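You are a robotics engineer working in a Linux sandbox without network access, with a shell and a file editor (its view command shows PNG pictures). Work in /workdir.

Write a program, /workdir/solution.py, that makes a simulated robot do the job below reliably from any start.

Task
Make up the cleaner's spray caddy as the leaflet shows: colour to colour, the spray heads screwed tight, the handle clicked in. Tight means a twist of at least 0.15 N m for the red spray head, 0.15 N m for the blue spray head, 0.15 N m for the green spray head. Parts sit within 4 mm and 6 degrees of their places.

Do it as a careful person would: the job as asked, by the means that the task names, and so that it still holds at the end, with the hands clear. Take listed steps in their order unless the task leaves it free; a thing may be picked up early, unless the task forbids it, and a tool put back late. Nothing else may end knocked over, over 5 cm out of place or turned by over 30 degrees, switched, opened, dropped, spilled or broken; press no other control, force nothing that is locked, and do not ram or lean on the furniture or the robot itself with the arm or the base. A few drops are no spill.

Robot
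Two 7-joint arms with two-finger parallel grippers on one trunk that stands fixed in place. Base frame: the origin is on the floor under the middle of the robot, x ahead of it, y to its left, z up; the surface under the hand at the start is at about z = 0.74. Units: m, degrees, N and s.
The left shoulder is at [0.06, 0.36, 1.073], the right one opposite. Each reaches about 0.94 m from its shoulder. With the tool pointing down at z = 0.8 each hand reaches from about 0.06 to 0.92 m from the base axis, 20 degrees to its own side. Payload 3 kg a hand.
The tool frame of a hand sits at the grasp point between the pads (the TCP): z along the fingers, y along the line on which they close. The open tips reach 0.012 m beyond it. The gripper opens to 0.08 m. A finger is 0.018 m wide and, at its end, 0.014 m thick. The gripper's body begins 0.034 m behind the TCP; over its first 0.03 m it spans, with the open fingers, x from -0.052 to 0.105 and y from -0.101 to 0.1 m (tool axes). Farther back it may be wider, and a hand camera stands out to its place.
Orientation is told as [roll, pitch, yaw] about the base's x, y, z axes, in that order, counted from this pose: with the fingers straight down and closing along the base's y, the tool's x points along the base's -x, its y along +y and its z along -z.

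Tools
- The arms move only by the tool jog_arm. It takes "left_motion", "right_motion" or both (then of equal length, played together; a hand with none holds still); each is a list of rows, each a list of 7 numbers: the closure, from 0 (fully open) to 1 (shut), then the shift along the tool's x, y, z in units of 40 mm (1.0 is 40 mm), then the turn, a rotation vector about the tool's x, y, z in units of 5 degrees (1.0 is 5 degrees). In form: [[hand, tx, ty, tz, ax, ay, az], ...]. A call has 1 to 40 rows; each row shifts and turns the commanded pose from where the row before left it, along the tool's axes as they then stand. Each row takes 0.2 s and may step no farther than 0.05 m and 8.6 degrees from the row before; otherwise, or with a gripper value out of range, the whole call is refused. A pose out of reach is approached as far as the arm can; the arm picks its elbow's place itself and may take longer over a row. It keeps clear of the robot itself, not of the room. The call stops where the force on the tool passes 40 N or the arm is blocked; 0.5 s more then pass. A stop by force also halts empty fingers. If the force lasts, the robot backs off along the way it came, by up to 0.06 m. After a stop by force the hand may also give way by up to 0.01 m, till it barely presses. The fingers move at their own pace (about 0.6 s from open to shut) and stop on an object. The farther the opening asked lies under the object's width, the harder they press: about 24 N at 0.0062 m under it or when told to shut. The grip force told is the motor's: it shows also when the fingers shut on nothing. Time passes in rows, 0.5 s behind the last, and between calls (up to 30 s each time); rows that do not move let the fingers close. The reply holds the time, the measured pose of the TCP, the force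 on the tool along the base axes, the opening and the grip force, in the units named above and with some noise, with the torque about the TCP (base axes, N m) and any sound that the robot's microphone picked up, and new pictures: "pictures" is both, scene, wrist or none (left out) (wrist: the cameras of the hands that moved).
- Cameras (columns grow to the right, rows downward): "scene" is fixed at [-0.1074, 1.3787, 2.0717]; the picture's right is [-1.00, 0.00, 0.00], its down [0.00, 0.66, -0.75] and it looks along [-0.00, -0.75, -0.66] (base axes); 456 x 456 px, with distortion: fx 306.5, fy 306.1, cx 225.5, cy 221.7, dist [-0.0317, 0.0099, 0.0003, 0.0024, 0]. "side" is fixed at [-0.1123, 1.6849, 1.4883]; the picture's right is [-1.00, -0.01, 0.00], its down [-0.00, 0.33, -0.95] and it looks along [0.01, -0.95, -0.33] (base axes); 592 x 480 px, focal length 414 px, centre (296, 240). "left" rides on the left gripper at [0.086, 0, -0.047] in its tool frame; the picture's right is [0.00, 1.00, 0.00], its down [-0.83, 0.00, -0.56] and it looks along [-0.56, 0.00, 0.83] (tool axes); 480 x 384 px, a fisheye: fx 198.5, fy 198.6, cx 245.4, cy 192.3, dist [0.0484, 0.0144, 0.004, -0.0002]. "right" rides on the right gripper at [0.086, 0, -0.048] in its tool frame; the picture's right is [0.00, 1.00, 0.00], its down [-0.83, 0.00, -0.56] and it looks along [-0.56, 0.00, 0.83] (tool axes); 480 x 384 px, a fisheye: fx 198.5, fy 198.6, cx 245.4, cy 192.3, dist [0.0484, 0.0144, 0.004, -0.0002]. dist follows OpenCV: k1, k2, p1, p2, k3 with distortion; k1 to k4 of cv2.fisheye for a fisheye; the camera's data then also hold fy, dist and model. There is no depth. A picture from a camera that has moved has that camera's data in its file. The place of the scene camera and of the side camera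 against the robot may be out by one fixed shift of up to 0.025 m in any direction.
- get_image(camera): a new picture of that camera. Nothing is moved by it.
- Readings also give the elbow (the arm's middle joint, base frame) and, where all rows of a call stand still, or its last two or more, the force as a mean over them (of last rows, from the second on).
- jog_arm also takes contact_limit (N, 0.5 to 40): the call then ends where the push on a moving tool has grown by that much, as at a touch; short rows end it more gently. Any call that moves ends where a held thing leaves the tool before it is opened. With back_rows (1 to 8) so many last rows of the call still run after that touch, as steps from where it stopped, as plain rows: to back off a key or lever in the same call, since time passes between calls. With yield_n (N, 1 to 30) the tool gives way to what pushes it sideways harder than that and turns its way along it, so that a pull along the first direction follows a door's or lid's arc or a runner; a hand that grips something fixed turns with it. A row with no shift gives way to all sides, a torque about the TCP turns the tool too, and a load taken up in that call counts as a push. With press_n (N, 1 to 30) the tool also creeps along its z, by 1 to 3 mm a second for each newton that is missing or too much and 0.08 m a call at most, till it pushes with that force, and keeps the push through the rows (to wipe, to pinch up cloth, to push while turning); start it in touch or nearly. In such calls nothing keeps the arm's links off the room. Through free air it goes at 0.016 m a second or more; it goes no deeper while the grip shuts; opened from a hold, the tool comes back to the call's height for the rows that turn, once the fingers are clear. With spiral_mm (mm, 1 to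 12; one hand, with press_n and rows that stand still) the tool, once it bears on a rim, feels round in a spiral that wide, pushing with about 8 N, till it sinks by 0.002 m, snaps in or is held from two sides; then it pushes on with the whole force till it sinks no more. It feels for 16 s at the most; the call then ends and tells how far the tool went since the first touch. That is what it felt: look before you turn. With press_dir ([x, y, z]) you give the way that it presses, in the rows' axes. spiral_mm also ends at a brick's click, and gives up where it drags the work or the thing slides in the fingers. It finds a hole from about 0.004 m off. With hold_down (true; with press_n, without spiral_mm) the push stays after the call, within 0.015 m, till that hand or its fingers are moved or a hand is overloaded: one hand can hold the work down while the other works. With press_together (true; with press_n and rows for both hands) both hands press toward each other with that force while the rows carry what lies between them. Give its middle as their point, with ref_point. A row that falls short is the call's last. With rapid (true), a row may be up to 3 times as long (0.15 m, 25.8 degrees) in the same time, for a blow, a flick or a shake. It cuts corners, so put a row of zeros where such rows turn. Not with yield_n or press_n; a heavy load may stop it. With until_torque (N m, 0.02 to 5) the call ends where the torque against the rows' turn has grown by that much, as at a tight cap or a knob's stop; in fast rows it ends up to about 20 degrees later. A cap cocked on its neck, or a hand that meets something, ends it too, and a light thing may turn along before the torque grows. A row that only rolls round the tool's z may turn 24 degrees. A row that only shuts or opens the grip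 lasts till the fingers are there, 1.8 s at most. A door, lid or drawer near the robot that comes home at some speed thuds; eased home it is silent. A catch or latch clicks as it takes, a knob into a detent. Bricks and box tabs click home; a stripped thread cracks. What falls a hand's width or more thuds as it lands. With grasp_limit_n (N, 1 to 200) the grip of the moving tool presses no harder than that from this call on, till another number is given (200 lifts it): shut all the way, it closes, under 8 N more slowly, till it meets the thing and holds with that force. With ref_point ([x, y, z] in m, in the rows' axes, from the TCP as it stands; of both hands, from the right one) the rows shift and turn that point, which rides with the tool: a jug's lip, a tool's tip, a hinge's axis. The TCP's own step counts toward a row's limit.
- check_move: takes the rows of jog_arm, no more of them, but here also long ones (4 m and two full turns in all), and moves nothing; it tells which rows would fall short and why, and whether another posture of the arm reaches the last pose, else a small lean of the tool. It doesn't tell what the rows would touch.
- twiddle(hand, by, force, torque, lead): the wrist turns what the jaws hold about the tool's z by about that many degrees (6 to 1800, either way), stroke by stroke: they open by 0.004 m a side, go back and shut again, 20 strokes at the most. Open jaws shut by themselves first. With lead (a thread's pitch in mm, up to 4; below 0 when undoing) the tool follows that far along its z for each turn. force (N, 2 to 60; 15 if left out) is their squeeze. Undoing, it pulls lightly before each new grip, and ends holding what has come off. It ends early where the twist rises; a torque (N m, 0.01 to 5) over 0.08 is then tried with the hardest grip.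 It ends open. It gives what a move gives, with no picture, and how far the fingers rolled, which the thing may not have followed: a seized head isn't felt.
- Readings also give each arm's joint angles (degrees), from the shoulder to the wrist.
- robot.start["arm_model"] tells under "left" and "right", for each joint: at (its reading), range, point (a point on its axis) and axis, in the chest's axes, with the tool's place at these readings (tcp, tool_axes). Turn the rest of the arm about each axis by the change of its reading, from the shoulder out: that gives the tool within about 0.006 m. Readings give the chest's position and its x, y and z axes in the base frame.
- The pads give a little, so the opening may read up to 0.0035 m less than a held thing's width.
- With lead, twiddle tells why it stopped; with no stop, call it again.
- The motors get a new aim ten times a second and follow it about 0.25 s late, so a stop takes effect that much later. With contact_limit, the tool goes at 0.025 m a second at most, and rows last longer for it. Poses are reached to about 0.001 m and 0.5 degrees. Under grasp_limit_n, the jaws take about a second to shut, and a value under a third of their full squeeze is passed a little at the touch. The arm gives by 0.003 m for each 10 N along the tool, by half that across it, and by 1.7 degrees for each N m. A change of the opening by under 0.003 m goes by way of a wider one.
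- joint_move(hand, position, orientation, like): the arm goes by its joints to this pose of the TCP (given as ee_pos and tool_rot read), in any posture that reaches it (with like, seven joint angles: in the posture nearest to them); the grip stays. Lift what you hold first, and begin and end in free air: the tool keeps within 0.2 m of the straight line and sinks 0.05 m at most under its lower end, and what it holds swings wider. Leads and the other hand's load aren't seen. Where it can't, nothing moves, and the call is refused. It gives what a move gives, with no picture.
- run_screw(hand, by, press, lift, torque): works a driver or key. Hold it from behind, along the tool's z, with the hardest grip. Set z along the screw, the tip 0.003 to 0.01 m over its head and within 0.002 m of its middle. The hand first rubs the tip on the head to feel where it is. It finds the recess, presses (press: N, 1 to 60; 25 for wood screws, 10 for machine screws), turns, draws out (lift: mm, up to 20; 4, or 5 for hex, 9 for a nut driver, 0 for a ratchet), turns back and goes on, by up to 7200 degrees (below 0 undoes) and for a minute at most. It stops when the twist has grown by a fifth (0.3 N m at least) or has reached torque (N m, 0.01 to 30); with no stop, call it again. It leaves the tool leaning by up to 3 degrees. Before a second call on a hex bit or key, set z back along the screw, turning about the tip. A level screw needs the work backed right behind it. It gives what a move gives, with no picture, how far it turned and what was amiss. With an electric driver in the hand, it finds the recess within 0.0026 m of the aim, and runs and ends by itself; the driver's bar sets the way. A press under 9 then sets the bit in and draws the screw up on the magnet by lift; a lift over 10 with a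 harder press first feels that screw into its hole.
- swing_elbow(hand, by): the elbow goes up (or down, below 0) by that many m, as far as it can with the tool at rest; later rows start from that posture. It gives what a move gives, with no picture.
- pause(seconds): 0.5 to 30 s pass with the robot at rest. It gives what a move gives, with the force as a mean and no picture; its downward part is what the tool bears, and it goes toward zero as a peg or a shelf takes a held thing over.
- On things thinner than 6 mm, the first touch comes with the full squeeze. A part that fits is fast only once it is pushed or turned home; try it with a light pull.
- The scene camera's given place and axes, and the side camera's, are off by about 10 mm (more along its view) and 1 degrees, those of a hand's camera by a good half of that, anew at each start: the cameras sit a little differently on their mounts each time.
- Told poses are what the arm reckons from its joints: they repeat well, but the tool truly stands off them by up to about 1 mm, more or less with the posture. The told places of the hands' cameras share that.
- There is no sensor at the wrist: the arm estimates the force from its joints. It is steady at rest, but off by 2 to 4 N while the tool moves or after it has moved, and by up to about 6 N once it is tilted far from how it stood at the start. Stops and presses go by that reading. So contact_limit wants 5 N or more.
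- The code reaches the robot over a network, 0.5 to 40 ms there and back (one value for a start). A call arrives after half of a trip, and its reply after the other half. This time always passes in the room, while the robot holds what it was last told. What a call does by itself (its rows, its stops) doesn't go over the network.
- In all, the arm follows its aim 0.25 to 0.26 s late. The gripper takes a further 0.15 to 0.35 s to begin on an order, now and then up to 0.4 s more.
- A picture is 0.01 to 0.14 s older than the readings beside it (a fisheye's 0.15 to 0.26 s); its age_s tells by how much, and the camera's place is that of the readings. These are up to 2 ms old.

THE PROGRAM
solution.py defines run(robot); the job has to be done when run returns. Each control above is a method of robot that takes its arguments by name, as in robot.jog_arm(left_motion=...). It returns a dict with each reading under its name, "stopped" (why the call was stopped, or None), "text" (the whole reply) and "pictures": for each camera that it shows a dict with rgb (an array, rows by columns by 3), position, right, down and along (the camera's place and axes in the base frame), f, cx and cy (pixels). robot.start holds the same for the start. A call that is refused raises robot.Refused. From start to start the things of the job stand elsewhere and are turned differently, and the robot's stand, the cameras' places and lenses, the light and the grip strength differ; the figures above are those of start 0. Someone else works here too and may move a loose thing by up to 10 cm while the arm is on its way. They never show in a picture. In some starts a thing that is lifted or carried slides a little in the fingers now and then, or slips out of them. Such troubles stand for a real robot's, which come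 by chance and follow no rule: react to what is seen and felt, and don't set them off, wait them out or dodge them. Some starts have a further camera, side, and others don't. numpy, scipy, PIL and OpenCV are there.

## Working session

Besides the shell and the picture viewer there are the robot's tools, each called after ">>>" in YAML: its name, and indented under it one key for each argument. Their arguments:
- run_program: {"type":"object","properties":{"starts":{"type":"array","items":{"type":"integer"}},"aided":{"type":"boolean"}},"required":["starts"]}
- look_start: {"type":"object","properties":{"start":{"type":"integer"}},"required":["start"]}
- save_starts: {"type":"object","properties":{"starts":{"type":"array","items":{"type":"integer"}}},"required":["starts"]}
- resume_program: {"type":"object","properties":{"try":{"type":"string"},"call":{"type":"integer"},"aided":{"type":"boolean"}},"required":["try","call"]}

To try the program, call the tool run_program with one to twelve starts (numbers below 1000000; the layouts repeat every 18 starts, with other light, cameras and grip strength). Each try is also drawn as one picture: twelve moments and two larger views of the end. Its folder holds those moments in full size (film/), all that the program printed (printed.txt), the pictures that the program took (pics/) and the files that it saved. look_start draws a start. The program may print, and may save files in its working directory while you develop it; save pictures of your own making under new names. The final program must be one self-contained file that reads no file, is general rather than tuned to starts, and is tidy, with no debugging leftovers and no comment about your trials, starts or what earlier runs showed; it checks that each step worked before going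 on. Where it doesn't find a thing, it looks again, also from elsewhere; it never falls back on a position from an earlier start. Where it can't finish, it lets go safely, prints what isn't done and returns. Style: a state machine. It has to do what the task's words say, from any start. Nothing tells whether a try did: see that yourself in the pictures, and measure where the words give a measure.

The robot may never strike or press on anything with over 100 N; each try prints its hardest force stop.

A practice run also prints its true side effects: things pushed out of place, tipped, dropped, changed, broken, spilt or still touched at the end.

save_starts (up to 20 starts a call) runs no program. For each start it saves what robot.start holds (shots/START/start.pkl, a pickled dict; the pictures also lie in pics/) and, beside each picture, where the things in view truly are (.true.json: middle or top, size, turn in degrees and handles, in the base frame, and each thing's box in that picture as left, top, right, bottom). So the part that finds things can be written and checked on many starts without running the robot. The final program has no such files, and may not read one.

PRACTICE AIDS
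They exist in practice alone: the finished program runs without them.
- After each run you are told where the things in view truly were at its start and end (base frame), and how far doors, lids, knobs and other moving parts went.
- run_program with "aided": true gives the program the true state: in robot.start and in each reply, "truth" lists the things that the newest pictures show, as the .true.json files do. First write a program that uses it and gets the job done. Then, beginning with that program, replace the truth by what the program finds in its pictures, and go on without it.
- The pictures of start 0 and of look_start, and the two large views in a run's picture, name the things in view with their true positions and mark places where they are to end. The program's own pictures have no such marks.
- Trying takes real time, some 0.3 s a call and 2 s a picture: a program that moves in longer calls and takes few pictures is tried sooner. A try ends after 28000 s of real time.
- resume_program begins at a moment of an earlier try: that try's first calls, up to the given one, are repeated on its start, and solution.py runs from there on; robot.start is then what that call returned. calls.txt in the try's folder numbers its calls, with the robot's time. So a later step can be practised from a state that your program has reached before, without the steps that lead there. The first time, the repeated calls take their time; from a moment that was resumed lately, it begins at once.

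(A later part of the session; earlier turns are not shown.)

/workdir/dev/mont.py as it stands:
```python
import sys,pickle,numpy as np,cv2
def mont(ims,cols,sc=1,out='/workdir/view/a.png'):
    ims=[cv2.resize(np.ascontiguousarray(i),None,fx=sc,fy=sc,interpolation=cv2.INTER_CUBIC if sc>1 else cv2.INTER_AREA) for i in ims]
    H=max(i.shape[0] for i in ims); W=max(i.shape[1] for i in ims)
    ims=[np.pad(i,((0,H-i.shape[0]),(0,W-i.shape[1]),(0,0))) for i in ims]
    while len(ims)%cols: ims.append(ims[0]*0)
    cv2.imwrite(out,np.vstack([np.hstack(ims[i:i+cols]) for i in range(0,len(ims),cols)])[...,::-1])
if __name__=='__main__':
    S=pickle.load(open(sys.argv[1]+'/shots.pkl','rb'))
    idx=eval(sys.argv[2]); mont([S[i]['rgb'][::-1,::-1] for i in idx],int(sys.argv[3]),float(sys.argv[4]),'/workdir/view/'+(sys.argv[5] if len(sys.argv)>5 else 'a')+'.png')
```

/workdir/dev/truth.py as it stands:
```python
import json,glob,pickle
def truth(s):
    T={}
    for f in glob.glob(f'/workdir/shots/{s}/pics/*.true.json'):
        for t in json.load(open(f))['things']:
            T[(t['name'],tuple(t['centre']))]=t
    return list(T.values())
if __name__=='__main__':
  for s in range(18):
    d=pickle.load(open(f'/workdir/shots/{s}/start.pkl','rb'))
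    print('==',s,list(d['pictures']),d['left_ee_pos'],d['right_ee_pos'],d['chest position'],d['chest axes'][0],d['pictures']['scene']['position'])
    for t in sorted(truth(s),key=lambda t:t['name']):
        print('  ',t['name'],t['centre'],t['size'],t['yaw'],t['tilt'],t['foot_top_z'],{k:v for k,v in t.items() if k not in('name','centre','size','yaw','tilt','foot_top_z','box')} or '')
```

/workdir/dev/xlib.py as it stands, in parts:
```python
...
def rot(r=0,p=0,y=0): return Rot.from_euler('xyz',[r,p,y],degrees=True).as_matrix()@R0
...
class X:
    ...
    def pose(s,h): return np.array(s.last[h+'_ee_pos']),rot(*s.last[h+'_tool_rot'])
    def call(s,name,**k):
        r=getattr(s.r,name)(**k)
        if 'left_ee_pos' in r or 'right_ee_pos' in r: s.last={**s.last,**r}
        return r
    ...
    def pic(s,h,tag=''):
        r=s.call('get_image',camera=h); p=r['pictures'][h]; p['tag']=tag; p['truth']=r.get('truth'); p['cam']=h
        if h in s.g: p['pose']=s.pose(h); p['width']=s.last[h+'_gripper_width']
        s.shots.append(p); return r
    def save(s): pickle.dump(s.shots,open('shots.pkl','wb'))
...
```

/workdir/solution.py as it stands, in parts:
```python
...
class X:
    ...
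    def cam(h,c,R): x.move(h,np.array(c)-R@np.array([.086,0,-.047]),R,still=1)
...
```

View /workdir/view/a.png

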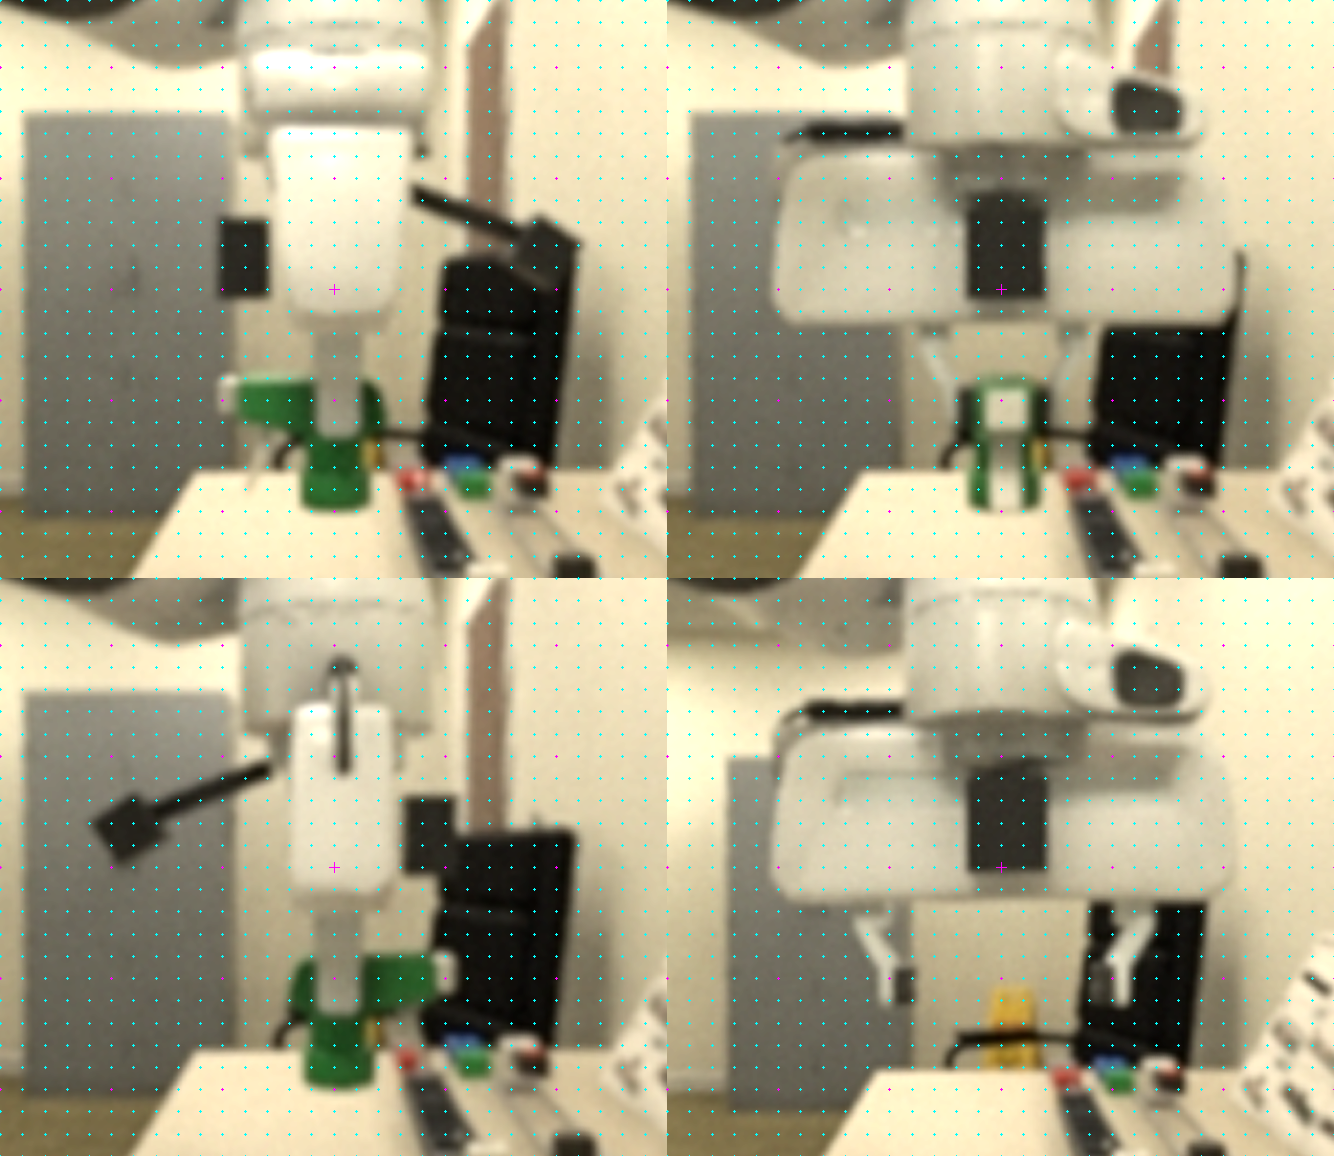

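View /workdir/view/b.png

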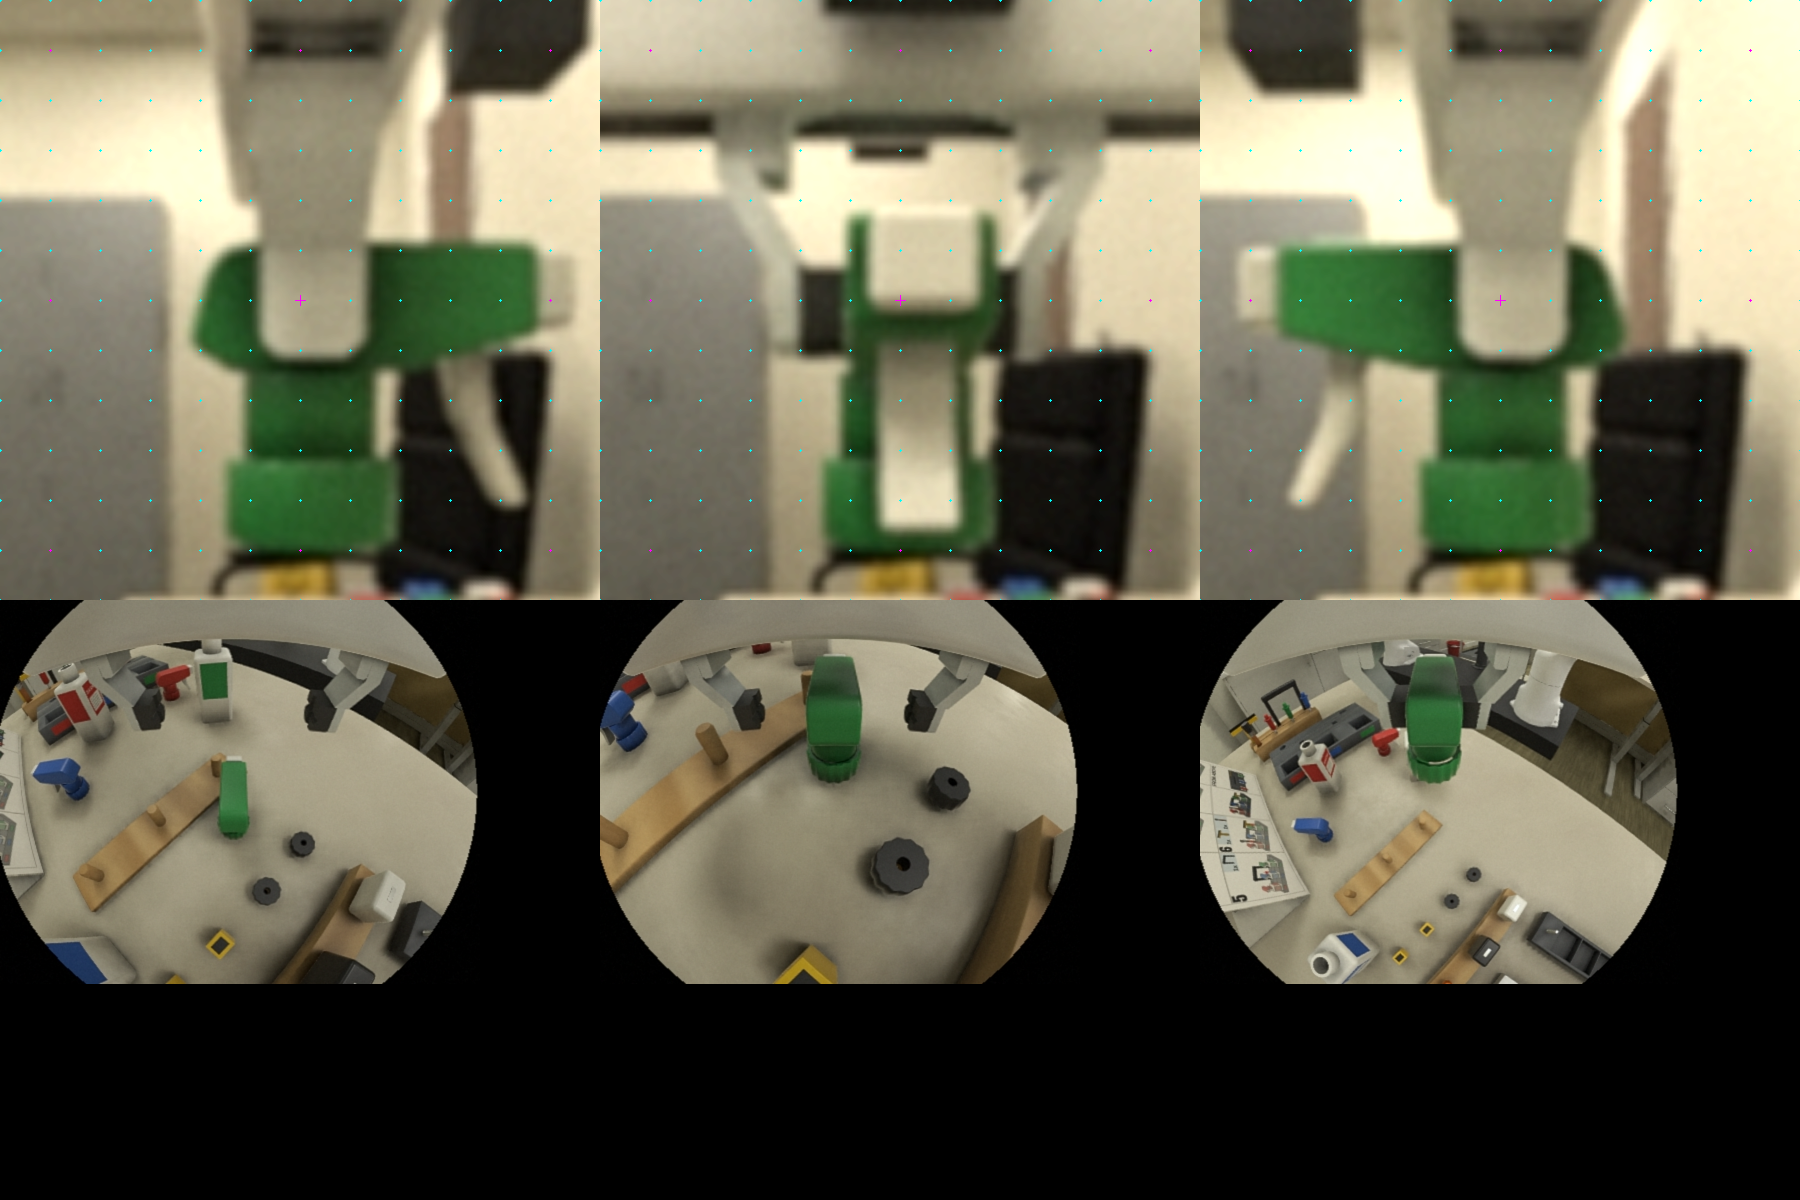

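```bash
cd /workdir
cat > dev/xlib2.py <<'E'
class Y(X):
    def __init__(s,robot):
        X.__init__(s,robot); s.cmd={h:s.pose(h) for h in s.g}; s.T={}; s.upd(robot.start)
        for h in s.g: s.g[h]=1. if robot.start[h+'_grip_force']>5 else max(0.,1-robot.start[h+'_gripper_width']/.08)
    def upd(s,r):
        for t in r.get('truth') or []: s.T[t['name']]=t
    def tr(s,h,n,tag=''):
        s.upd(s.pic(h,tag)); t=s.T[n]; print('   TRUTH',tag,n,t['centre'],t['yaw'],t['tilt'],t['foot_top_z']); return t
    def brief(s,h,tag=''):
        l=s.last; p,R=s.pose(h); c,Rc=s.cmd[h]
        print(tag,h[0],l['clock'],l[h+'_ee_pos'],l[h+'_tool_rot'],'dev',((p-c)*1e3).round(1),np.degrees(Rot.from_matrix(R@Rc.T).as_rotvec()).round(1),'F',l[h+'_ft_force'],'Mz',l[h+'_moment'][2],'w',l[h+'_gripper_width'],l[h+'_grip_force'],[x for x in l['text'].split('\n') if not x.startswith(('left_','right_','clock','chest','left joints','right joints'))])
    def sync(s,h): s.cmd[h]=s.pose(h)
    def go(s,h,p=None,R=None,g=None,step=.04,ang=8,still=0,tag=None,**k):
        p0,Ra=s.cmd[h]
        p=p0 if p is None else np.array(p,float); R=Ra if R is None else R
        if g is not None: s.g[h]=g
        rv=Rot.from_matrix(Ra.T@R).as_rotvec()
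        n=int(max(1,np.ceil(np.linalg.norm(p-p0)/step),np.ceil(np.degrees(np.linalg.norm(rv))/ang)))
        rows=[[s.g[h],*((Ra@Rot.from_rotvec(rv*i/n).as_matrix()).T@(p-p0)/n/.04),*(np.degrees(rv)/n/5)] for i in range(n)]+[[s.g[h],0,0,0,0,0,0]]*still
        rows=[[round(float(v),7) for v in r] for r in rows]
        s.cmd[h]=(p,R)
        for i in range(0,len(rows),40):
            r=s.call('jog_arm',**{h+'_motion':rows[i:i+40]},**k)
            if r['stopped']: break
        if tag or r['stopped'] or 'reach' in r['text']: s.brief(h,tag or '')
        if r['stopped'] or 'press_n' in k or 'reach' in r['text']: s.sync(h); print('   keys',{a:b for a,b in r.items() if not a.startswith(('left_','right_','clock','chest','left joints','right joints','text','truth','pictures'))})
        return r
def d2(a): a=np.radians(a); return np.array([np.cos(a),np.sin(a),0])
def near(a,ref,m): return ref+(a-ref+m/2)%m-m/2
def at(p,z): return np.array([p[0],p[1],z])
def cad(x,a,b):
    t=x.T['spray caddy']; return np.array(t['centre'])+d2(t['yaw'])*a+d2(t['yaw']+90)*b
E
cat > dev/e5.py <<'E'
def run(robot):
    x=Y(robot); cy=x.T['spray caddy']['yaw']
    x.go('right',[.45,-.55,1.1],rot())
    h='left'
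    for c,px,off in (('red',-.11,(0,0)),('blue',0,(.002,0)),('green',.11,(.002,.002))):
        n=c+' label bottle'; t=x.T[n]; R=rot(0,0,near(t['yaw'],-60,90))
        x.go(h,at(t['centre'],1.03),R,g=0); x.go(h,at(t['centre'],.93)); t=x.tr(h,n,'pre')
        x.go(h,at(t['centre'],.843),step=.02,tag='down'); x.go(h,g=1,still=3,tag='grip'); x.go(h,at(t['centre'],1.0),step=.02); x.tr(h,n,'lifted')
        P=cad(x,px+off[0],-.0415+off[1]); x.go(h,at(P,1.0),rot(0,0,near(cy,-90,90))); x.go(h,at(P,.892),step=.02,still=3,tag='above'); x.tr(h,n,'above')
        r=x.go(h,at(P,.845),step=.004,contact_limit=6,tag='insert')
        if x.pose(h)[0][2]>.86: x.go(h,press_n=8,spiral_mm=4,still=5,tag='spiral')
        x.go(h,g=0,still=2,tag='open'); x.go(h,at(P,1.0),tag='up'); x.tr(h,n,'done'); print(x.T['spray caddy'])
    x.go('left',[.45,.5,1.1],rot())
    h='right'
    for c,px,off in (('red',-.11,(0,0)),('blue',0,(.002,0)),('green',.11,(.0,.003))):
        n=c+' refill'; t=x.T[n]; R=rot(0,0,0)
        x.go(h,at(t['centre'],1.03),R,g=.55); x.go(h,at(t['centre'],.93)); t=x.tr(h,n,'pre')
        x.go(h,at(t['centre'],.862),step=.02,tag='down'); x.go(h,g=1,still=3,tag='grip'); x.go(h,at(t['centre'],1.02),step=.02); x.tr(h,n,'lifted')
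        P=np.array(x.T[c+' label bottle']['centre'])+[*off,0]; x.go(h,at(P,1.02),rot(0,0,60)); x.go(h,at(P,.94),step=.02,still=3,tag='above'); x.tr(h,n,'above')
        r=x.go(h,at(P,.888),step=.004,contact_limit=6,tag='insert')
        if x.pose(h)[0][2]>.90: x.go(h,press_n=8,spiral_mm=4,still=5,tag='spiral')
        x.go(h,g=.5,still=2,tag='open'); x.go(h,at(P,1.0),tag='up'); x.tr(h,n,'done')
    x.go('right',[.45,-.55,1.1],rot())
    x.save()
E
cat dev/xlib.py dev/xlib2.py dev/e5.py > solution.py
```

```text
(no output)
```

>>> run_program:
  starts: [0]
  aided: true

```text
start 0: the program ran to its end; ended at 142 s after 88 calls; force stops 0; side effects: none; picture: runs/006_start0/film.png
truly, at the start (base frame, m): spray caddy middle [0.602, -0.114, 0.761], turned 166.0 degrees; red label bottle middle [0.651, 0.175, 0.806], turned -76.0 degrees; red refill middle [0.723, -0.275, 0.803], turned -90.0 degrees; blue label bottle middle [0.732, 0.082, 0.806], turned -176.0 degrees; blue refill middle [0.593, -0.275, 0.803], turned -90.0 degrees; green label bottle middle [0.473, 0.135, 0.806], turned 98.0 degrees; green refill middle [0.658, -0.275, 0.803], turned -90.0 degrees; keyboard brush middle [0.788, -0.275, 0.81], turned -90.0 degrees; small yellow squeegee middle [0.8, -0.36, 0.801], turned 0.0 degrees; red spray head middle [0.82, 0.185, 0.769], turned 79.0 degrees; blue spray head middle [0.754, 0.335, 0.769], turned 66.0 degrees; green spray head middle [0.816, 0.05, 0.769], turned -101.0 degrees; black carrying handle middle [0.645, -0.36, 0.817], turned 0.0 degrees; thumb nut middle [0.625, 0.39, 0.748], turned 90.0 degrees; thumb nut middle [0.685, 0.39, 0.748], turned 90.0 degrees; yellow network insert middle [0.745, 0.39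, 0.755], turned -90.0 degrees
truly, at the end (base frame, m): spray caddy middle [0.597, -0.112, 0.761], turned 167.0 degrees; red label bottle middle [0.713, -0.097, 0.812], turned -103.0 degrees; red refill middle [0.713, -0.098, 0.837], turned -30.0 degrees; blue label bottle middle [0.606, -0.073, 0.812], turned 167.0 degrees; blue refill middle [0.607, -0.073, 0.837], turned -30.0 degrees; green label bottle middle [0.499, -0.048, 0.812], turned 77.0 degrees; green refill middle [0.498, -0.047, 0.837], turned -30.0 degrees; keyboard brush middle [0.788, -0.275, 0.81], turned -90.0 degrees; small yellow squeegee middle [0.8, -0.36, 0.801], turned 0.0 degrees; red spray head middle [0.82, 0.185, 0.769], turned 79.0 degrees; blue spray head middle [0.754, 0.335, 0.769], turned 66.0 degrees; green spray head middle [0.816, 0.05, 0.769], turned -101.0 degrees; black carrying handle middle [0.645, -0.36, 0.817], turned 0.0 degrees; white charger middle [0.64, 0.47, 0.775], turned 0.0 degrees; thumb nut middle [0.625, 0.39, 0.748], turned 90.0 degrees; black charger middle [0.715, 0.47, 0.78], turned 0.0 degrees
"stopped in row 13 (right hand): the force on the tool changed by as much as was asked; the commanded pose now lies on the row's line, as far along as the tool got"]
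   keys {'stopped': "stopped in row 13 (right hand): the force on the tool changed by as much as was asked; the commanded pose now lies on the row's line, as far along as the tool got", 'stopped in row 13 (right hand)': "the force on the tool changed by as much as was asked; the commanded pose now lies on the row's line, as far along as the tool got"}
open r 118.7 [0.6077, -0.0729, 0.8963] [0.3, 0.1, 60.1] dev [ 0.  -0.1  0. ] [0. 0. 0.] F [0.4, -0.7, -1.5] Mz 0.03 w 0.0398 0.2 []
up r 119.8 [0.6071, -0.0736, 0.9995] [0.4, 0.0, 60.1] dev [-0.9 -0.6 -0.5] [ 0.1  0.  -0. ] F [1.2, -0.9, -0.7] Mz 0.08 w 0.0398 0.2 []
   TRUTH done blue refill [0.607, -0.073, 0.837] -30.0 0 [0.779, 0.895]
   TRUTH pre green refill [0.658, -0.275, 0.803] -90.0 0 [0.745, 0.861]
down r 124.3 [0.6569, -0.2755, 0.8622] [0.2, -0.1, -0.3] dev [-1.1 -0.5  0.2] [ 0.2 -0.1 -0.3] F [-0.2, 0.0, -0.6] Mz 0.04 w 0.0359 0.1 []
grip r 126.2 [0.657, -0.2755, 0.8621] [0.1, -0.1, -0.3] dev [-1.  -0.5  0.1] [ 0.1 -0.1 -0.3] F [-0.3, -0.1, -0.9] Mz 0.03 w 0.011 24.0 []
   TRUTH lifted green refill [0.658, -0.275, 0.961] -90.0 1 [0.903, 1.019]
above r 132.6 [0.4986, -0.045, 0.9406] [-0.2, -0.2, 60.0] dev [-0.4  0.   0.6] [ 0.1 -0.3 -0. ] F [1.2, -0.5, 0.0] Mz 0.05 w 0.011 23.6 []
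   TRUTH above green refill [0.499, -0.044, 0.881] -30.0 0 [0.823, 0.939]
insert r 135.7 [0.4991, -0.0444, 0.8964] [-0.1, -0.2, 60.0] dev [0.1 0.6 8.4] [ 0.1 -0.2 -0. ] F [0.4, -0.8, -0.2] Mz 0.02 w 0.0108 24.0 ["stopped in row 13 (right hand): the force on the tool changed by as much as was asked; the commanded pose now lies on the row's line, as far along as the tool got"]
   keys {'stopped': "stopped in row 13 (right hand): the force on the tool changed by as much as was asked; the commanded pose now lies on the row's line, as far along as the tool got", 'stopped in row 13 (right hand)': "the force on the tool changed by as much as was asked; the commanded pose now lies on the row's line, as far along as the tool got"}
open r 137.4 [0.4985, -0.0449, 0.8962] [-0.2, -0.2, 60.0] dev [-0.6 -0.5 -0.2] [-0.  -0.1 -0. ] F [1.0, -0.9, -0.7] Mz -0.01 w 0.0398 0.2 []
up r 138.5 [0.4987, -0.0455, 0.9995] [-0.1, -0.2, 60.0] dev [-0.3 -0.5 -0.5] [0. 0. 0.] F [1.0, -0.1, 0.0] Mz 0.1 w 0.0398 0.1 []
   TRUTH done green refill [0.498, -0.047, 0.837] -30.0 0 [0.779, 0.895]
```

```bash
cd /workdir; grep -vE "TRUTH (pre|lifted|above)|^down|^open" runs/006_start0/printed.txt | cut -c1-420; tail -1 runs/006_start0/calls.txt
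```

```text
grip l 8.5 [0.6507, 0.1749, 0.8433] [-0.1, 0.2, -76.0] dev [-0.3 -0.1  0.3] [0.2 0.1 0. ] F [-0.7, 1.1, -0.7] Mz 0.06 w 0.0517 23.9 []
 l 13.2 [0.7153, -0.0903, 0.999] [0.0, -0.1, -102.7] dev [-3.5 10.  -1. ] [-0.1  0.   1.3] F [0.3, 1.0, 0.6] Mz 0.04 w 0.0515 24.1 ['left hand out of reach, approached as far as the arm can: row 8 (row 8: the arm is stretched; short by 0.011 m and 1.0 degrees)']
   keys {'stopped': None, 'left hand out of reach, approached as far as the arm can': 'row 8 (row 8: the arm is stretched; short by 0.011 m and 1.0 degrees)'}
above l 15.5 [0.7186, -0.0997, 0.8935] [0.1, -0.1, -103.2] dev [-0.2  0.6  1.5] [-0.  -0.1 -0.5] F [-0.4, 0.3, -1.5] Mz -0.12 w 0.0515 23.4 []
insert l 18.4 [0.7192, -0.1003, 0.8495] [0.1, 0.0, -103.2] dev [0.4 0.  4.5] [ 0.1 -0.1 -0.5] F [-0.5, 0.8, 4.5] Mz 0.26 w 0.0515 23.8 []
up l 21.7 [0.7171, -0.0993, 0.9621] [0.2, -0.1, -103.2] dev [ -1.7   1.  -37.9] [-0.  -0.2 -0.5] F [0.7, 2.3, 0.2] Mz 0.01 w 0.0796 0.0 ['left hand out of reach, approached as far as the arm can: row 4 (row 4: the arm is stretched; short by 0.039 m and 0.0 degrees)']
   keys {'stopped': None, 'left hand out of reach, approached as far as the arm can': 'row 4 (row 4: the arm is stretched; short by 0.039 m and 0.0 degrees)'}
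   TRUTH done red label bottle [0.719, -0.101, 0.812] -103.0 0 [0.746, 0.879]
{'name': 'spray caddy', 'centre': [0.602, -0.114, 0.761], 'size': [0.31, 0.15, 0.042], 'yaw': 166.0, 'tilt': 0, 'foot_top_z': [0.74, 0.782]}
grip l 27.8 [0.732, 0.0823, 0.8431] [0.0, -0.1, -85.9] dev [0.  0.3 0.1] [-0.1 -0.   0.1] F [-0.1, -0.4, 0.2] Mz -0.15 w 0.0517 24.1 []
above l 33.7 [0.6102, -0.0733, 0.8918] [0.0, 0.0, -103.8] dev [ 0.1 -0.1 -0.2] [0.  0.  0.2] F [-0.8, -1.1, -1.3] Mz -0.14 w 0.0517 24.5 []
insert l 36.8 [0.6109, -0.0743, 0.8492] [0.4, 0.1, -104.0] dev [ 0.8 -1.1  4.2] [ 0.  -0.4 -0. ] F [1.6, 1.4, 1.8] Mz -0.06 w 0.0517 24.5 ["stopped in row 12 (left hand): the force on the tool changed by as much as was asked; the commanded pose now lies on the row's line, as far along as the tool got"]
   keys {'stopped': "stopped in row 12 (left hand): the force on the tool changed by as much as was asked; the commanded pose now lies on the row's line, as far along as the tool got", 'stopped in row 12 (left hand)': "the force on the tool changed by as much as was asked; the commanded pose now lies on the row's line, as far along as the tool got"}
up l 39.6 [0.611, -0.0719, 0.9995] [0.0, 0.0, -103.9] dev [ 0.9  1.3 -0.5] [-0.   0.4  0.1] F [0.3, 0.0, -1.7] Mz -0.07 w 0.0798 0.0 []
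   TRUTH done blue label bottle [0.612, -0.074, 0.812] 166.0 0 [0.746, 0.879]
{'name': 'spray caddy', 'centre': [0.602, -0.114, 0.761], 'size': [0.31, 0.15, 0.042], 'yaw': 166.0, 'tilt': 0, 'foot_top_z': [0.74, 0.782]}
grip l 47.5 [0.4719, 0.1347, 0.8434] [-0.4, 0.2, -81.7] dev [-1.1 -0.3  0.4] [0.1 0.4 0.3] F [0.3, 0.1, 0.7] Mz 0.14 w 0.0517 24.1 []
above l 53.6 [0.5027, -0.0483, 0.8924] [-0.1, -0.1, -103.6] dev [-0.2  0.3  0.4] [-0.1  0.1  0.4] F [0.8, 1.3, -0.5] Mz -0.06 w 0.0517 24.2 []
insert l 55.2 [0.5028, -0.0478, 0.881] [0.0, -0.1, -103.6] dev [-0.1  0.8 36. ] [-0.1  0.   0.4] F [0.0, 0.3, -1.9] Mz 0.02 w 0.0517 23.6 ["stopped in row 6 (left hand): the force on the tool changed by as much as was asked; the commanded pose now lies on the row's line, as far along as the tool got"]
   keys {'stopped': "stopped in row 6 (left hand): the force on the tool changed by as much as was asked; the commanded pose now lies on the row's line, as far along as the tool got", 'stopped in row 6 (left hand)': "the force on the tool changed by as much as was asked; the commanded pose now lies on the row's line, as far along as the tool got"}
spiral l 75.1 [0.5002, -0.0479, 0.8486] [-0.9, -0.1, -103.3] dev [ -2.6  -0.1 -32.4] [0.2 0.9 0.3] F [-6.4, 7.4, 10.5] Mz 0.12 w 0.0517 24.2 ['the left tool went since the first touch: [-0.0039, -0.0002, -0.0011]']
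   keys {'stopped': None, 'the left tool went since the first touch': [-0.0039, -0.0002, -0.0011]}
up l 78.5 [0.503, -0.0484, 0.9965] [-0.2, -0.5, -103.3] dev [ 0.1  0.2 -3.5] [-0.6 -0.6  0. ] F [1.2, 0.0, -0.9] Mz -0.03 w 0.0798 0.0 []
   TRUTH done green label bottle [0.499, -0.048, 0.812] 77.0 0 [0.746, 0.879]
{'name': 'spray caddy', 'centre': [0.597, -0.112, 0.761], 'size': [0.31, 0.15, 0.042], 'yaw': 167.0, 'tilt': 0, 'foot_top_z': [0.74, 0.782]}
grip r 89.4 [0.7223, -0.2752, 0.8624] [-0.1, -0.1, 0.2] dev [-0.7 -0.2  0.4] [-0.1 -0.1  0.2] F [0.5, -0.5, -0.2] Mz 0.05 w 0.0108 23.6 []
above r 95.7 [0.7113, -0.098, 0.9411] [-0.3, 0.0, 60.2] dev [-1.7  0.   1.1] [-0.1 -0.3  0.2] F [0.5, 0.0, 0.0] Mz 0.06 w 0.0108 23.7 []
insert r 98.9 [0.7124, -0.0979, 0.8963] [-0.3, 0.0, 60.2] dev [-0.6  0.1  8.3] [-0.1 -0.3  0.2] F [-0.1, 0.0, 0.7] Mz -0.08 w 0.0108 24.2 ["stopped in row 13 (right hand): the force on the tool changed by as much as was asked; the commanded pose now lies on the row's line, as far along as the tool got"]
   keys {'stopped': "stopped in row 13 (right hand): the force on the tool changed by as much as was asked; the commanded pose now lies on the row's line, as far along as the tool got", 'stopped in row 13 (right hand)': "the force on the tool changed by as much as was asked; the commanded pose now lies on the row's line, as far along as the tool got"}
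up r 101.5 [0.7125, -0.0986, 1.0002] [-0.3, 0.0, 60.3] dev [-0.5 -0.6  0.2] [ 0.  -0.   0.1] F [1.2, -0.5, -0.8] Mz 0.06 w 0.0398 0.1 []
   TRUTH done red refill [0.713, -0.098, 0.837] -30.0 0 [0.779, 0.895]
grip r 107.8 [0.5924, -0.275, 0.8623] [0.2, 0.3, -0.1] dev [-0.6  0.   0.3] [ 0.2  0.3 -0.1] F [0.7, -0.8, 0.3] Mz 0.09 w 0.011 23.9 []
above r 114.1 [0.6076, -0.0731, 0.9408] [0.4, 0.1, 60.1] dev [-0.4 -0.1  0.8] [0.1 0.4 0.1] F [-0.3, -0.8, -1.1] Mz -0.02 w 0.011 24.4 []
insert r 117.2 [0.6077, -0.0728, 0.8963] [0.3, 0.1, 60.1] dev [-0.3  0.2  8.3] [0.1 0.3 0.1] F [0.2, -0.8, -0.9] Mz 0.05 w 0.0108 24.1 ["stopped in row 13 (right hand): the force on the tool changed by as much as was asked; the commanded pose now lies on the row's line, as far along as the tool got"]
   keys {'stopped': "stopped in row 13 (right hand): the force on the tool changed by as much as was asked; the commanded pose now lies on the row's line, as far along as the tool got", 'stopped in row 13 (right hand)': "the force on the tool changed by as much as was asked; the commanded pose now lies on the row's line, as far along as the tool got"}
up r 119.8 [0.6071, -0.0736, 0.9995] [0.4, 0.0, 60.1] dev [-0.9 -0.6 -0.5] [ 0.1  0.  -0. ] F [1.2, -0.9, -0.7] Mz 0.08 w 0.0398 0.2 []
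   TRUTH done blue refill [0.607, -0.073, 0.837] -30.0 0 [0.779, 0.895]
grip r 126.2 [0.657, -0.2755, 0.8621] [0.1, -0.1, -0.3] dev [-1.  -0.5  0.1] [ 0.1 -0.1 -0.3] F [-0.3, -0.1, -0.9] Mz 0.03 w 0.011 24.0 []
above r 132.6 [0.4986, -0.045, 0.9406] [-0.2, -0.2, 60.0] dev [-0.4  0.   0.6] [ 0.1 -0.3 -0. ] F [1.2, -0.5, 0.0] Mz 0.05 w 0.011 23.6 []
insert r 135.7 [0.4991, -0.0444, 0.8964] [-0.1, -0.2, 60.0] dev [0.1 0.6 8.4] [ 0.1 -0.2 -0. ] F [0.4, -0.8, -0.2] Mz 0.02 w 0.0108 24.0 ["stopped in row 13 (right hand): the force on the tool changed by as much as was asked; the commanded pose now lies on the row's line, as far along as the tool got"]
   keys {'stopped': "stopped in row 13 (right hand): the force on the tool changed by as much as was asked; the commanded pose now lies on the row's line, as far along as the tool got", 'stopped in row 13 (right hand)': "the force on the tool changed by as much as was asked; the commanded pose now lies on the row's line, as far along as the tool got"}
up r 138.5 [0.4987, -0.0455, 0.9995] [-0.1, -0.2, 60.0] dev [-0.3 -0.5 -0.5] [0. 0. 0.] F [1.0, -0.1, 0.0] Mz 0.1 w 0.0398 0.1 []
   TRUTH done green refill [0.498, -0.047, 0.837] -30.0 0 [0.779, 0.895]
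88 141.6 s jog_arm
```

```bash
cd /workdir; sed -i "s/; print('   keys'.*$//" dev/xlib2.py; sed -i "s/\[x for x in l\['text'\]/[x[:130] for x in l['text']/" dev/xlib2.py; cat > dev/e6.py <<'E'
def run(robot):
    x=Y(robot); cy=x.T['spray caddy']['yaw']; h='left'
    c='blue'; n=c+' spray head'; t=x.T[n]; a=t['yaw']-90; R=rot(0,0,a); H=np.array(t['centre'])-d2(a)*.014
    x.go(h,at(H,1.0),R,g=.3); x.go(h,at(H,.9)); x.tr(h,n,'pre')
    x.go(h,at(H,.789),step=.02); x.go(h,g=1,still=3,tag='grip'); x.go(h,at(H,1.0),step=.02)
    P=np.array(x.T[c+' label bottle']['centre']); yw=45; x.go(h,at(P,1.0),rot(0,0,yw)); x.go(h,at(P,.955),step=.02,still=5,tag='above'); x.tr(h,n,'above')
    x.go(h,at(P,.90),step=.002,contact_limit=6,tag='down'); x.tr(h,n,'down')
    for k in range(3):
        for i in range(6):
            yw-=45
            r=x.go(h,None,rot(0,0,yw),ang=8,press_n=5,until_torque=.2,tag='turn'); x.tr(h,n,'turn')
            if r['stopped']: break
        print(x.T['spray caddy'],x.T[c+' label bottle'])
        if r['stopped']: break
        z=x.pose(h)[0][2]
        x.go(h,g=.3,still=2); x.go(h,at(P,z+.03)); x.tr(h,n,'free'); yw+=90; x.go(h,None,rot(0,0,yw),ang=20); yw+=90; x.go(h,None,rot(0,0,yw),ang=20); x.go(h,at(P,z),step=.02); x.go(h,g=1,still=3,tag='regrip')
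    x.save()
E
cat dev/xlib.py dev/xlib2.py dev/e6.py > solution.py
```

```text
(no output)
```

>>> resume_program:
  try: "006_start0"
  call: 88
  aided: true

```text
start 0: the program ran to its end; ended at 166 s after 17 calls; force stops 0; side effects: head blue is still touched; picture: runs/007_start0/film.png
truly, at the start (base frame, m): spray caddy middle [0.602, -0.114, 0.761], turned 166.0 degrees; red label bottle middle [0.651, 0.175, 0.806], turned -76.0 degrees; red refill middle [0.723, -0.275, 0.803], turned -90.0 degrees; blue label bottle middle [0.732, 0.082, 0.806], turned -176.0 degrees; blue refill middle [0.593, -0.275, 0.803], turned -90.0 degrees; green label bottle middle [0.473, 0.135, 0.806], turned 98.0 degrees; green refill middle [0.658, -0.275, 0.803], turned -90.0 degrees; keyboard brush middle [0.788, -0.275, 0.81], turned -90.0 degrees; small yellow squeegee middle [0.8, -0.36, 0.801], turned 0.0 degrees; red spray head middle [0.82, 0.185, 0.769], turned 79.0 degrees; blue spray head middle [0.754, 0.335, 0.769], turned 66.0 degrees; green spray head middle [0.816, 0.05, 0.769], turned -101.0 degrees; black carrying handle middle [0.645, -0.36, 0.817], turned 0.0 degrees; thumb nut middle [0.625, 0.39, 0.748], turned 90.0 degrees; thumb nut middle [0.685, 0.39, 0.748], turned 90.0 degrees; yellow network insert middle [0.745, 0.39, 0.755], turned -90.0 degrees
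truly, at the end (base frame, m): spray caddy middle [0.597, -0.112, 0.761], turned 167.0 degrees; red label bottle middle [0.713, -0.097, 0.812], turned -103.0 degrees; red refill middle [0.713, -0.098, 0.837], turned -30.0 degrees; blue label bottle middle [0.606, -0.072, 0.813], turned 166.0 degrees; blue refill middle [0.607, -0.073, 0.837], turned -35.0 degrees; green label bottle middle [0.499, -0.048, 0.812], turned 77.0 degrees; green refill middle [0.498, -0.047, 0.837], turned -30.0 degrees; keyboard brush middle [0.788, -0.275, 0.81], turned -90.0 degrees; small yellow squeegee middle [0.8, -0.36, 0.801], turned 0.0 degrees; red spray head middle [0.82, 0.185, 0.769], turned 79.0 degrees; blue spray head middle [0.614, -0.085, 0.908], turned 35.0 degrees; green spray head middle [0.816, 0.05, 0.769], turned -101.0 degrees; black carrying handle middle [0.645, -0.36, 0.817], turned 0.0 degrees; leaflet middle [0.974, -0.05, 0.873], turned -90.0 degrees
   TRUTH pre blue spray head [0.754, 0.335, 0.769] 66.0 0 [0.74, 0.798]
grip l 150.0 [0.7404, 0.3419, 0.7892] [0.0, 0.1, -23.8] dev [-0.8  1.2  0.2] [0.  0.1 0.2] F [-0.1, 0.9, 1.6] Mz 0.09 w 0.0237 23.9 []
above l 157.7 [0.6051, -0.072, 0.9561] [0.0, 0.2, 45.2] dev [-0.9  1.   1.1] [-0.1  0.1  0.2] F [1.2, 0.5, -0.7] Mz -0.05 w 0.0237 24.4 []
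   TRUTH above blue spray head [0.617, -0.061, 0.936] 135.0 0 [0.907, 0.965]
down l 161.4 [0.6049, -0.0725, 0.9296] [0.0, 0.2, 45.2] dev [-1.1  0.5 29.6] [-0.1  0.1  0.2] F [-0.2, 0.1, -1.1] Mz 0.06 w 0.0237 23.4 ["stopped in row 16 (left hand): the force on the tool changed by as much as was asked; the commanded pose now lies on the row's lin"]
   TRUTH down blue spray head [0.617, -0.061, 0.91] 135.0 0 [0.88, 0.939]
turn l 163.2 [0.6055, -0.0728, 0.9282] [0.0, -0.1, -0.2] dev [ 0.6 -0.3 -1.4] [-0.  -0.1 -0.2] F [-1.3, -0.1, 5.9] Mz -0.11 w 0.0237 24.0 []
   TRUTH turn blue spray head [0.622, -0.073, 0.908] 90.0 0 [0.879, 0.937]
turn l 164.9 [0.6049, -0.0721, 0.9281] [0.2, 0.0, -45.3] dev [-0.6  0.7 -0.1] [ 0.1 -0.1 -0.3] F [-0.3, 0.6, 4.1] Mz -0.01 w 0.0237 23.6 []
   TRUTH turn blue spray head [0.616, -0.083, 0.908] 45.0 0 [0.879, 0.937]
turn l 166.0 [0.6046, -0.0725, 0.9282] [0.2, 0.4, -54.5] dev [-0.3 -0.4  0.1] [ 0.4 -0.1 35.5] F [-0.2, 0.7, -0.5] Mz -0.19 w 0.0237 23.9 ['stopped in row 3 (left hand): the torque grew by the amount asked; the commanded pose is now the measured one']
   TRUTH turn blue spray head [0.614, -0.085, 0.908] 35.0 1 [0.878, 0.937]
{'name': 'spray caddy', 'centre': [0.597, -0.112, 0.761], 'size': [0.31, 0.15, 0.042], 'yaw': 167.0, 'tilt': 0, 'foot_top_z': [0.74, 0.782]} {'name': 'blue label bottle', 'centre': [0.606, -0.072, 0.813], 'size': [0.052, 0.052, 0.133], 'yaw': 166.0, 'tilt': 0, 'foot_top_z': [0.746, 0.879]}
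```

```bash
cd /workdir; cat runs/007*/printed.txt | cut -c1-320; tail -1 runs/007*/calls.txt
```

```text
   TRUTH pre blue spray head [0.754, 0.335, 0.769] 66.0 0 [0.74, 0.798]
grip l 150.0 [0.7404, 0.3419, 0.7892] [0.0, 0.1, -23.8] dev [-0.8  1.2  0.2] [0.  0.1 0.2] F [-0.1, 0.9, 1.6] Mz 0.09 w 0.0237 23.9 []
above l 157.7 [0.6051, -0.072, 0.9561] [0.0, 0.2, 45.2] dev [-0.9  1.   1.1] [-0.1  0.1  0.2] F [1.2, 0.5, -0.7] Mz -0.05 w 0.0237 24.4 []
   TRUTH above blue spray head [0.617, -0.061, 0.936] 135.0 0 [0.907, 0.965]
down l 161.4 [0.6049, -0.0725, 0.9296] [0.0, 0.2, 45.2] dev [-1.1  0.5 29.6] [-0.1  0.1  0.2] F [-0.2, 0.1, -1.1] Mz 0.06 w 0.0237 23.4 ["stopped in row 16 (left hand): the force on the tool changed by as much as was asked; the commanded pose now lies on the row's lin"]
   TRUTH down blue spray head [0.617, -0.061, 0.91] 135.0 0 [0.88, 0.939]
turn l 163.2 [0.6055, -0.0728, 0.9282] [0.0, -0.1, -0.2] dev [ 0.6 -0.3 -1.4] [-0.  -0.1 -0.2] F [-1.3, -0.1, 5.9] Mz -0.11 w 0.0237 24.0 []
   TRUTH turn blue spray head [0.622, -0.073, 0.908] 90.0 0 [0.879, 0.937]
turn l 164.9 [0.6049, -0.0721, 0.9281] [0.2, 0.0, -45.3] dev [-0.6  0.7 -0.1] [ 0.1 -0.1 -0.3] F [-0.3, 0.6, 4.1] Mz -0.01 w 0.0237 23.6 []
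   TRUTH turn blue spray head [0.616, -0.083, 0.908] 45.0 0 [0.879, 0.937]
turn l 166.0 [0.6046, -0.0725, 0.9282] [0.2, 0.4, -54.5] dev [-0.3 -0.4  0.1] [ 0.4 -0.1 35.5] F [-0.2, 0.7, -0.5] Mz -0.19 w 0.0237 23.9 ['stopped in row 3 (left hand): the torque grew by the amount asked; the commanded pose is now the measured one']
   TRUTH turn blue spray head [0.614, -0.085, 0.908] 35.0 1 [0.878, 0.937]
{'name': 'spray caddy', 'centre': [0.597, -0.112, 0.761], 'size': [0.31, 0.15, 0.042], 'yaw': 167.0, 'tilt': 0, 'foot_top_z': [0.74, 0.782]} {'name': 'blue label bottle', 'centre': [0.606, -0.072, 0.813], 'size': [0.052, 0.052, 0.133], 'yaw': 166.0, 'tilt': 0, 'foot_top_z': [0.746, 0.879]}
105 166.0 s get_image
```

```bash
cd /workdir; sed -n 89,100p runs/007*/calls.txt; cat > dev/e7.py <<'E'
def run(robot):
    x=Y(robot); h='left'; c='blue'; n=c+' spray head'
    P=np.array([.6063,-.0728,0]); yw=45; o=.0022
    x.go(h,at(P-d2(yw)*o,.94),rot(0,0,yw),step=.02,still=5,tag='above'); x.tr(h,n,'above')
    x.go(h,at(P-d2(yw)*o,.90),step=.002,contact_limit=6,tag='down'); x.tr(h,n,'down')
    x.go(h,press_n=6,still=10,tag='press'); x.tr(h,n,'down')
    for k in range(3):
        for i in range(9 if k==0 else 6):
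            yw-=30
            r=x.call('jog_arm',left_motion=[[1,0,0,0,0,0,1]]*6,ref_point=[-o,0,0],press_n=5); x.sync(h); t=[t for t in r['truth'] if t['name'] in(n,'spray caddy','blue label bottle')]
            print(yw,r['left_ee_pos'],r['left_tool_rot'],r['left_ft_force'],r['left_moment'],r['stopped'],[l for l in r['text'].split('\n') if 'sound' in l or 'heard' in l],[(a['centre'],a['yaw'],a['tilt']) for a in t])
        z=x.pose(h)[0][2]
        x.go(h,g=.3,still=2); x.go(h,at(P,z+.03)); x.tr(h,n,'free'); yw+=90; x.go(h,None,rot(0,0,yw),ang=8); yw+=90; x.go(h,None,rot(0,0,yw),ang=20); x.go(h,at(P,z),step=.02); x.go(h,g=1,still=3,tag='regrip'); o=0
    x.save()
E
cat dev/xlib.py dev/xlib2.py dev/e7.py > solution.py
```

```text
89 144.7 s jog_arm
90 146.6 s jog_arm
91 146.6 s get_image
92 148.3 s jog_arm
93 150.0 s jog_arm
94 152.7 s jog_arm
95 155.5 s jog_arm
96 157.7 s jog_arm
97 157.7 s get_image
98 161.4 s jog_arm
99 161.4 s get_image
100 163.2 s jog_arm
```

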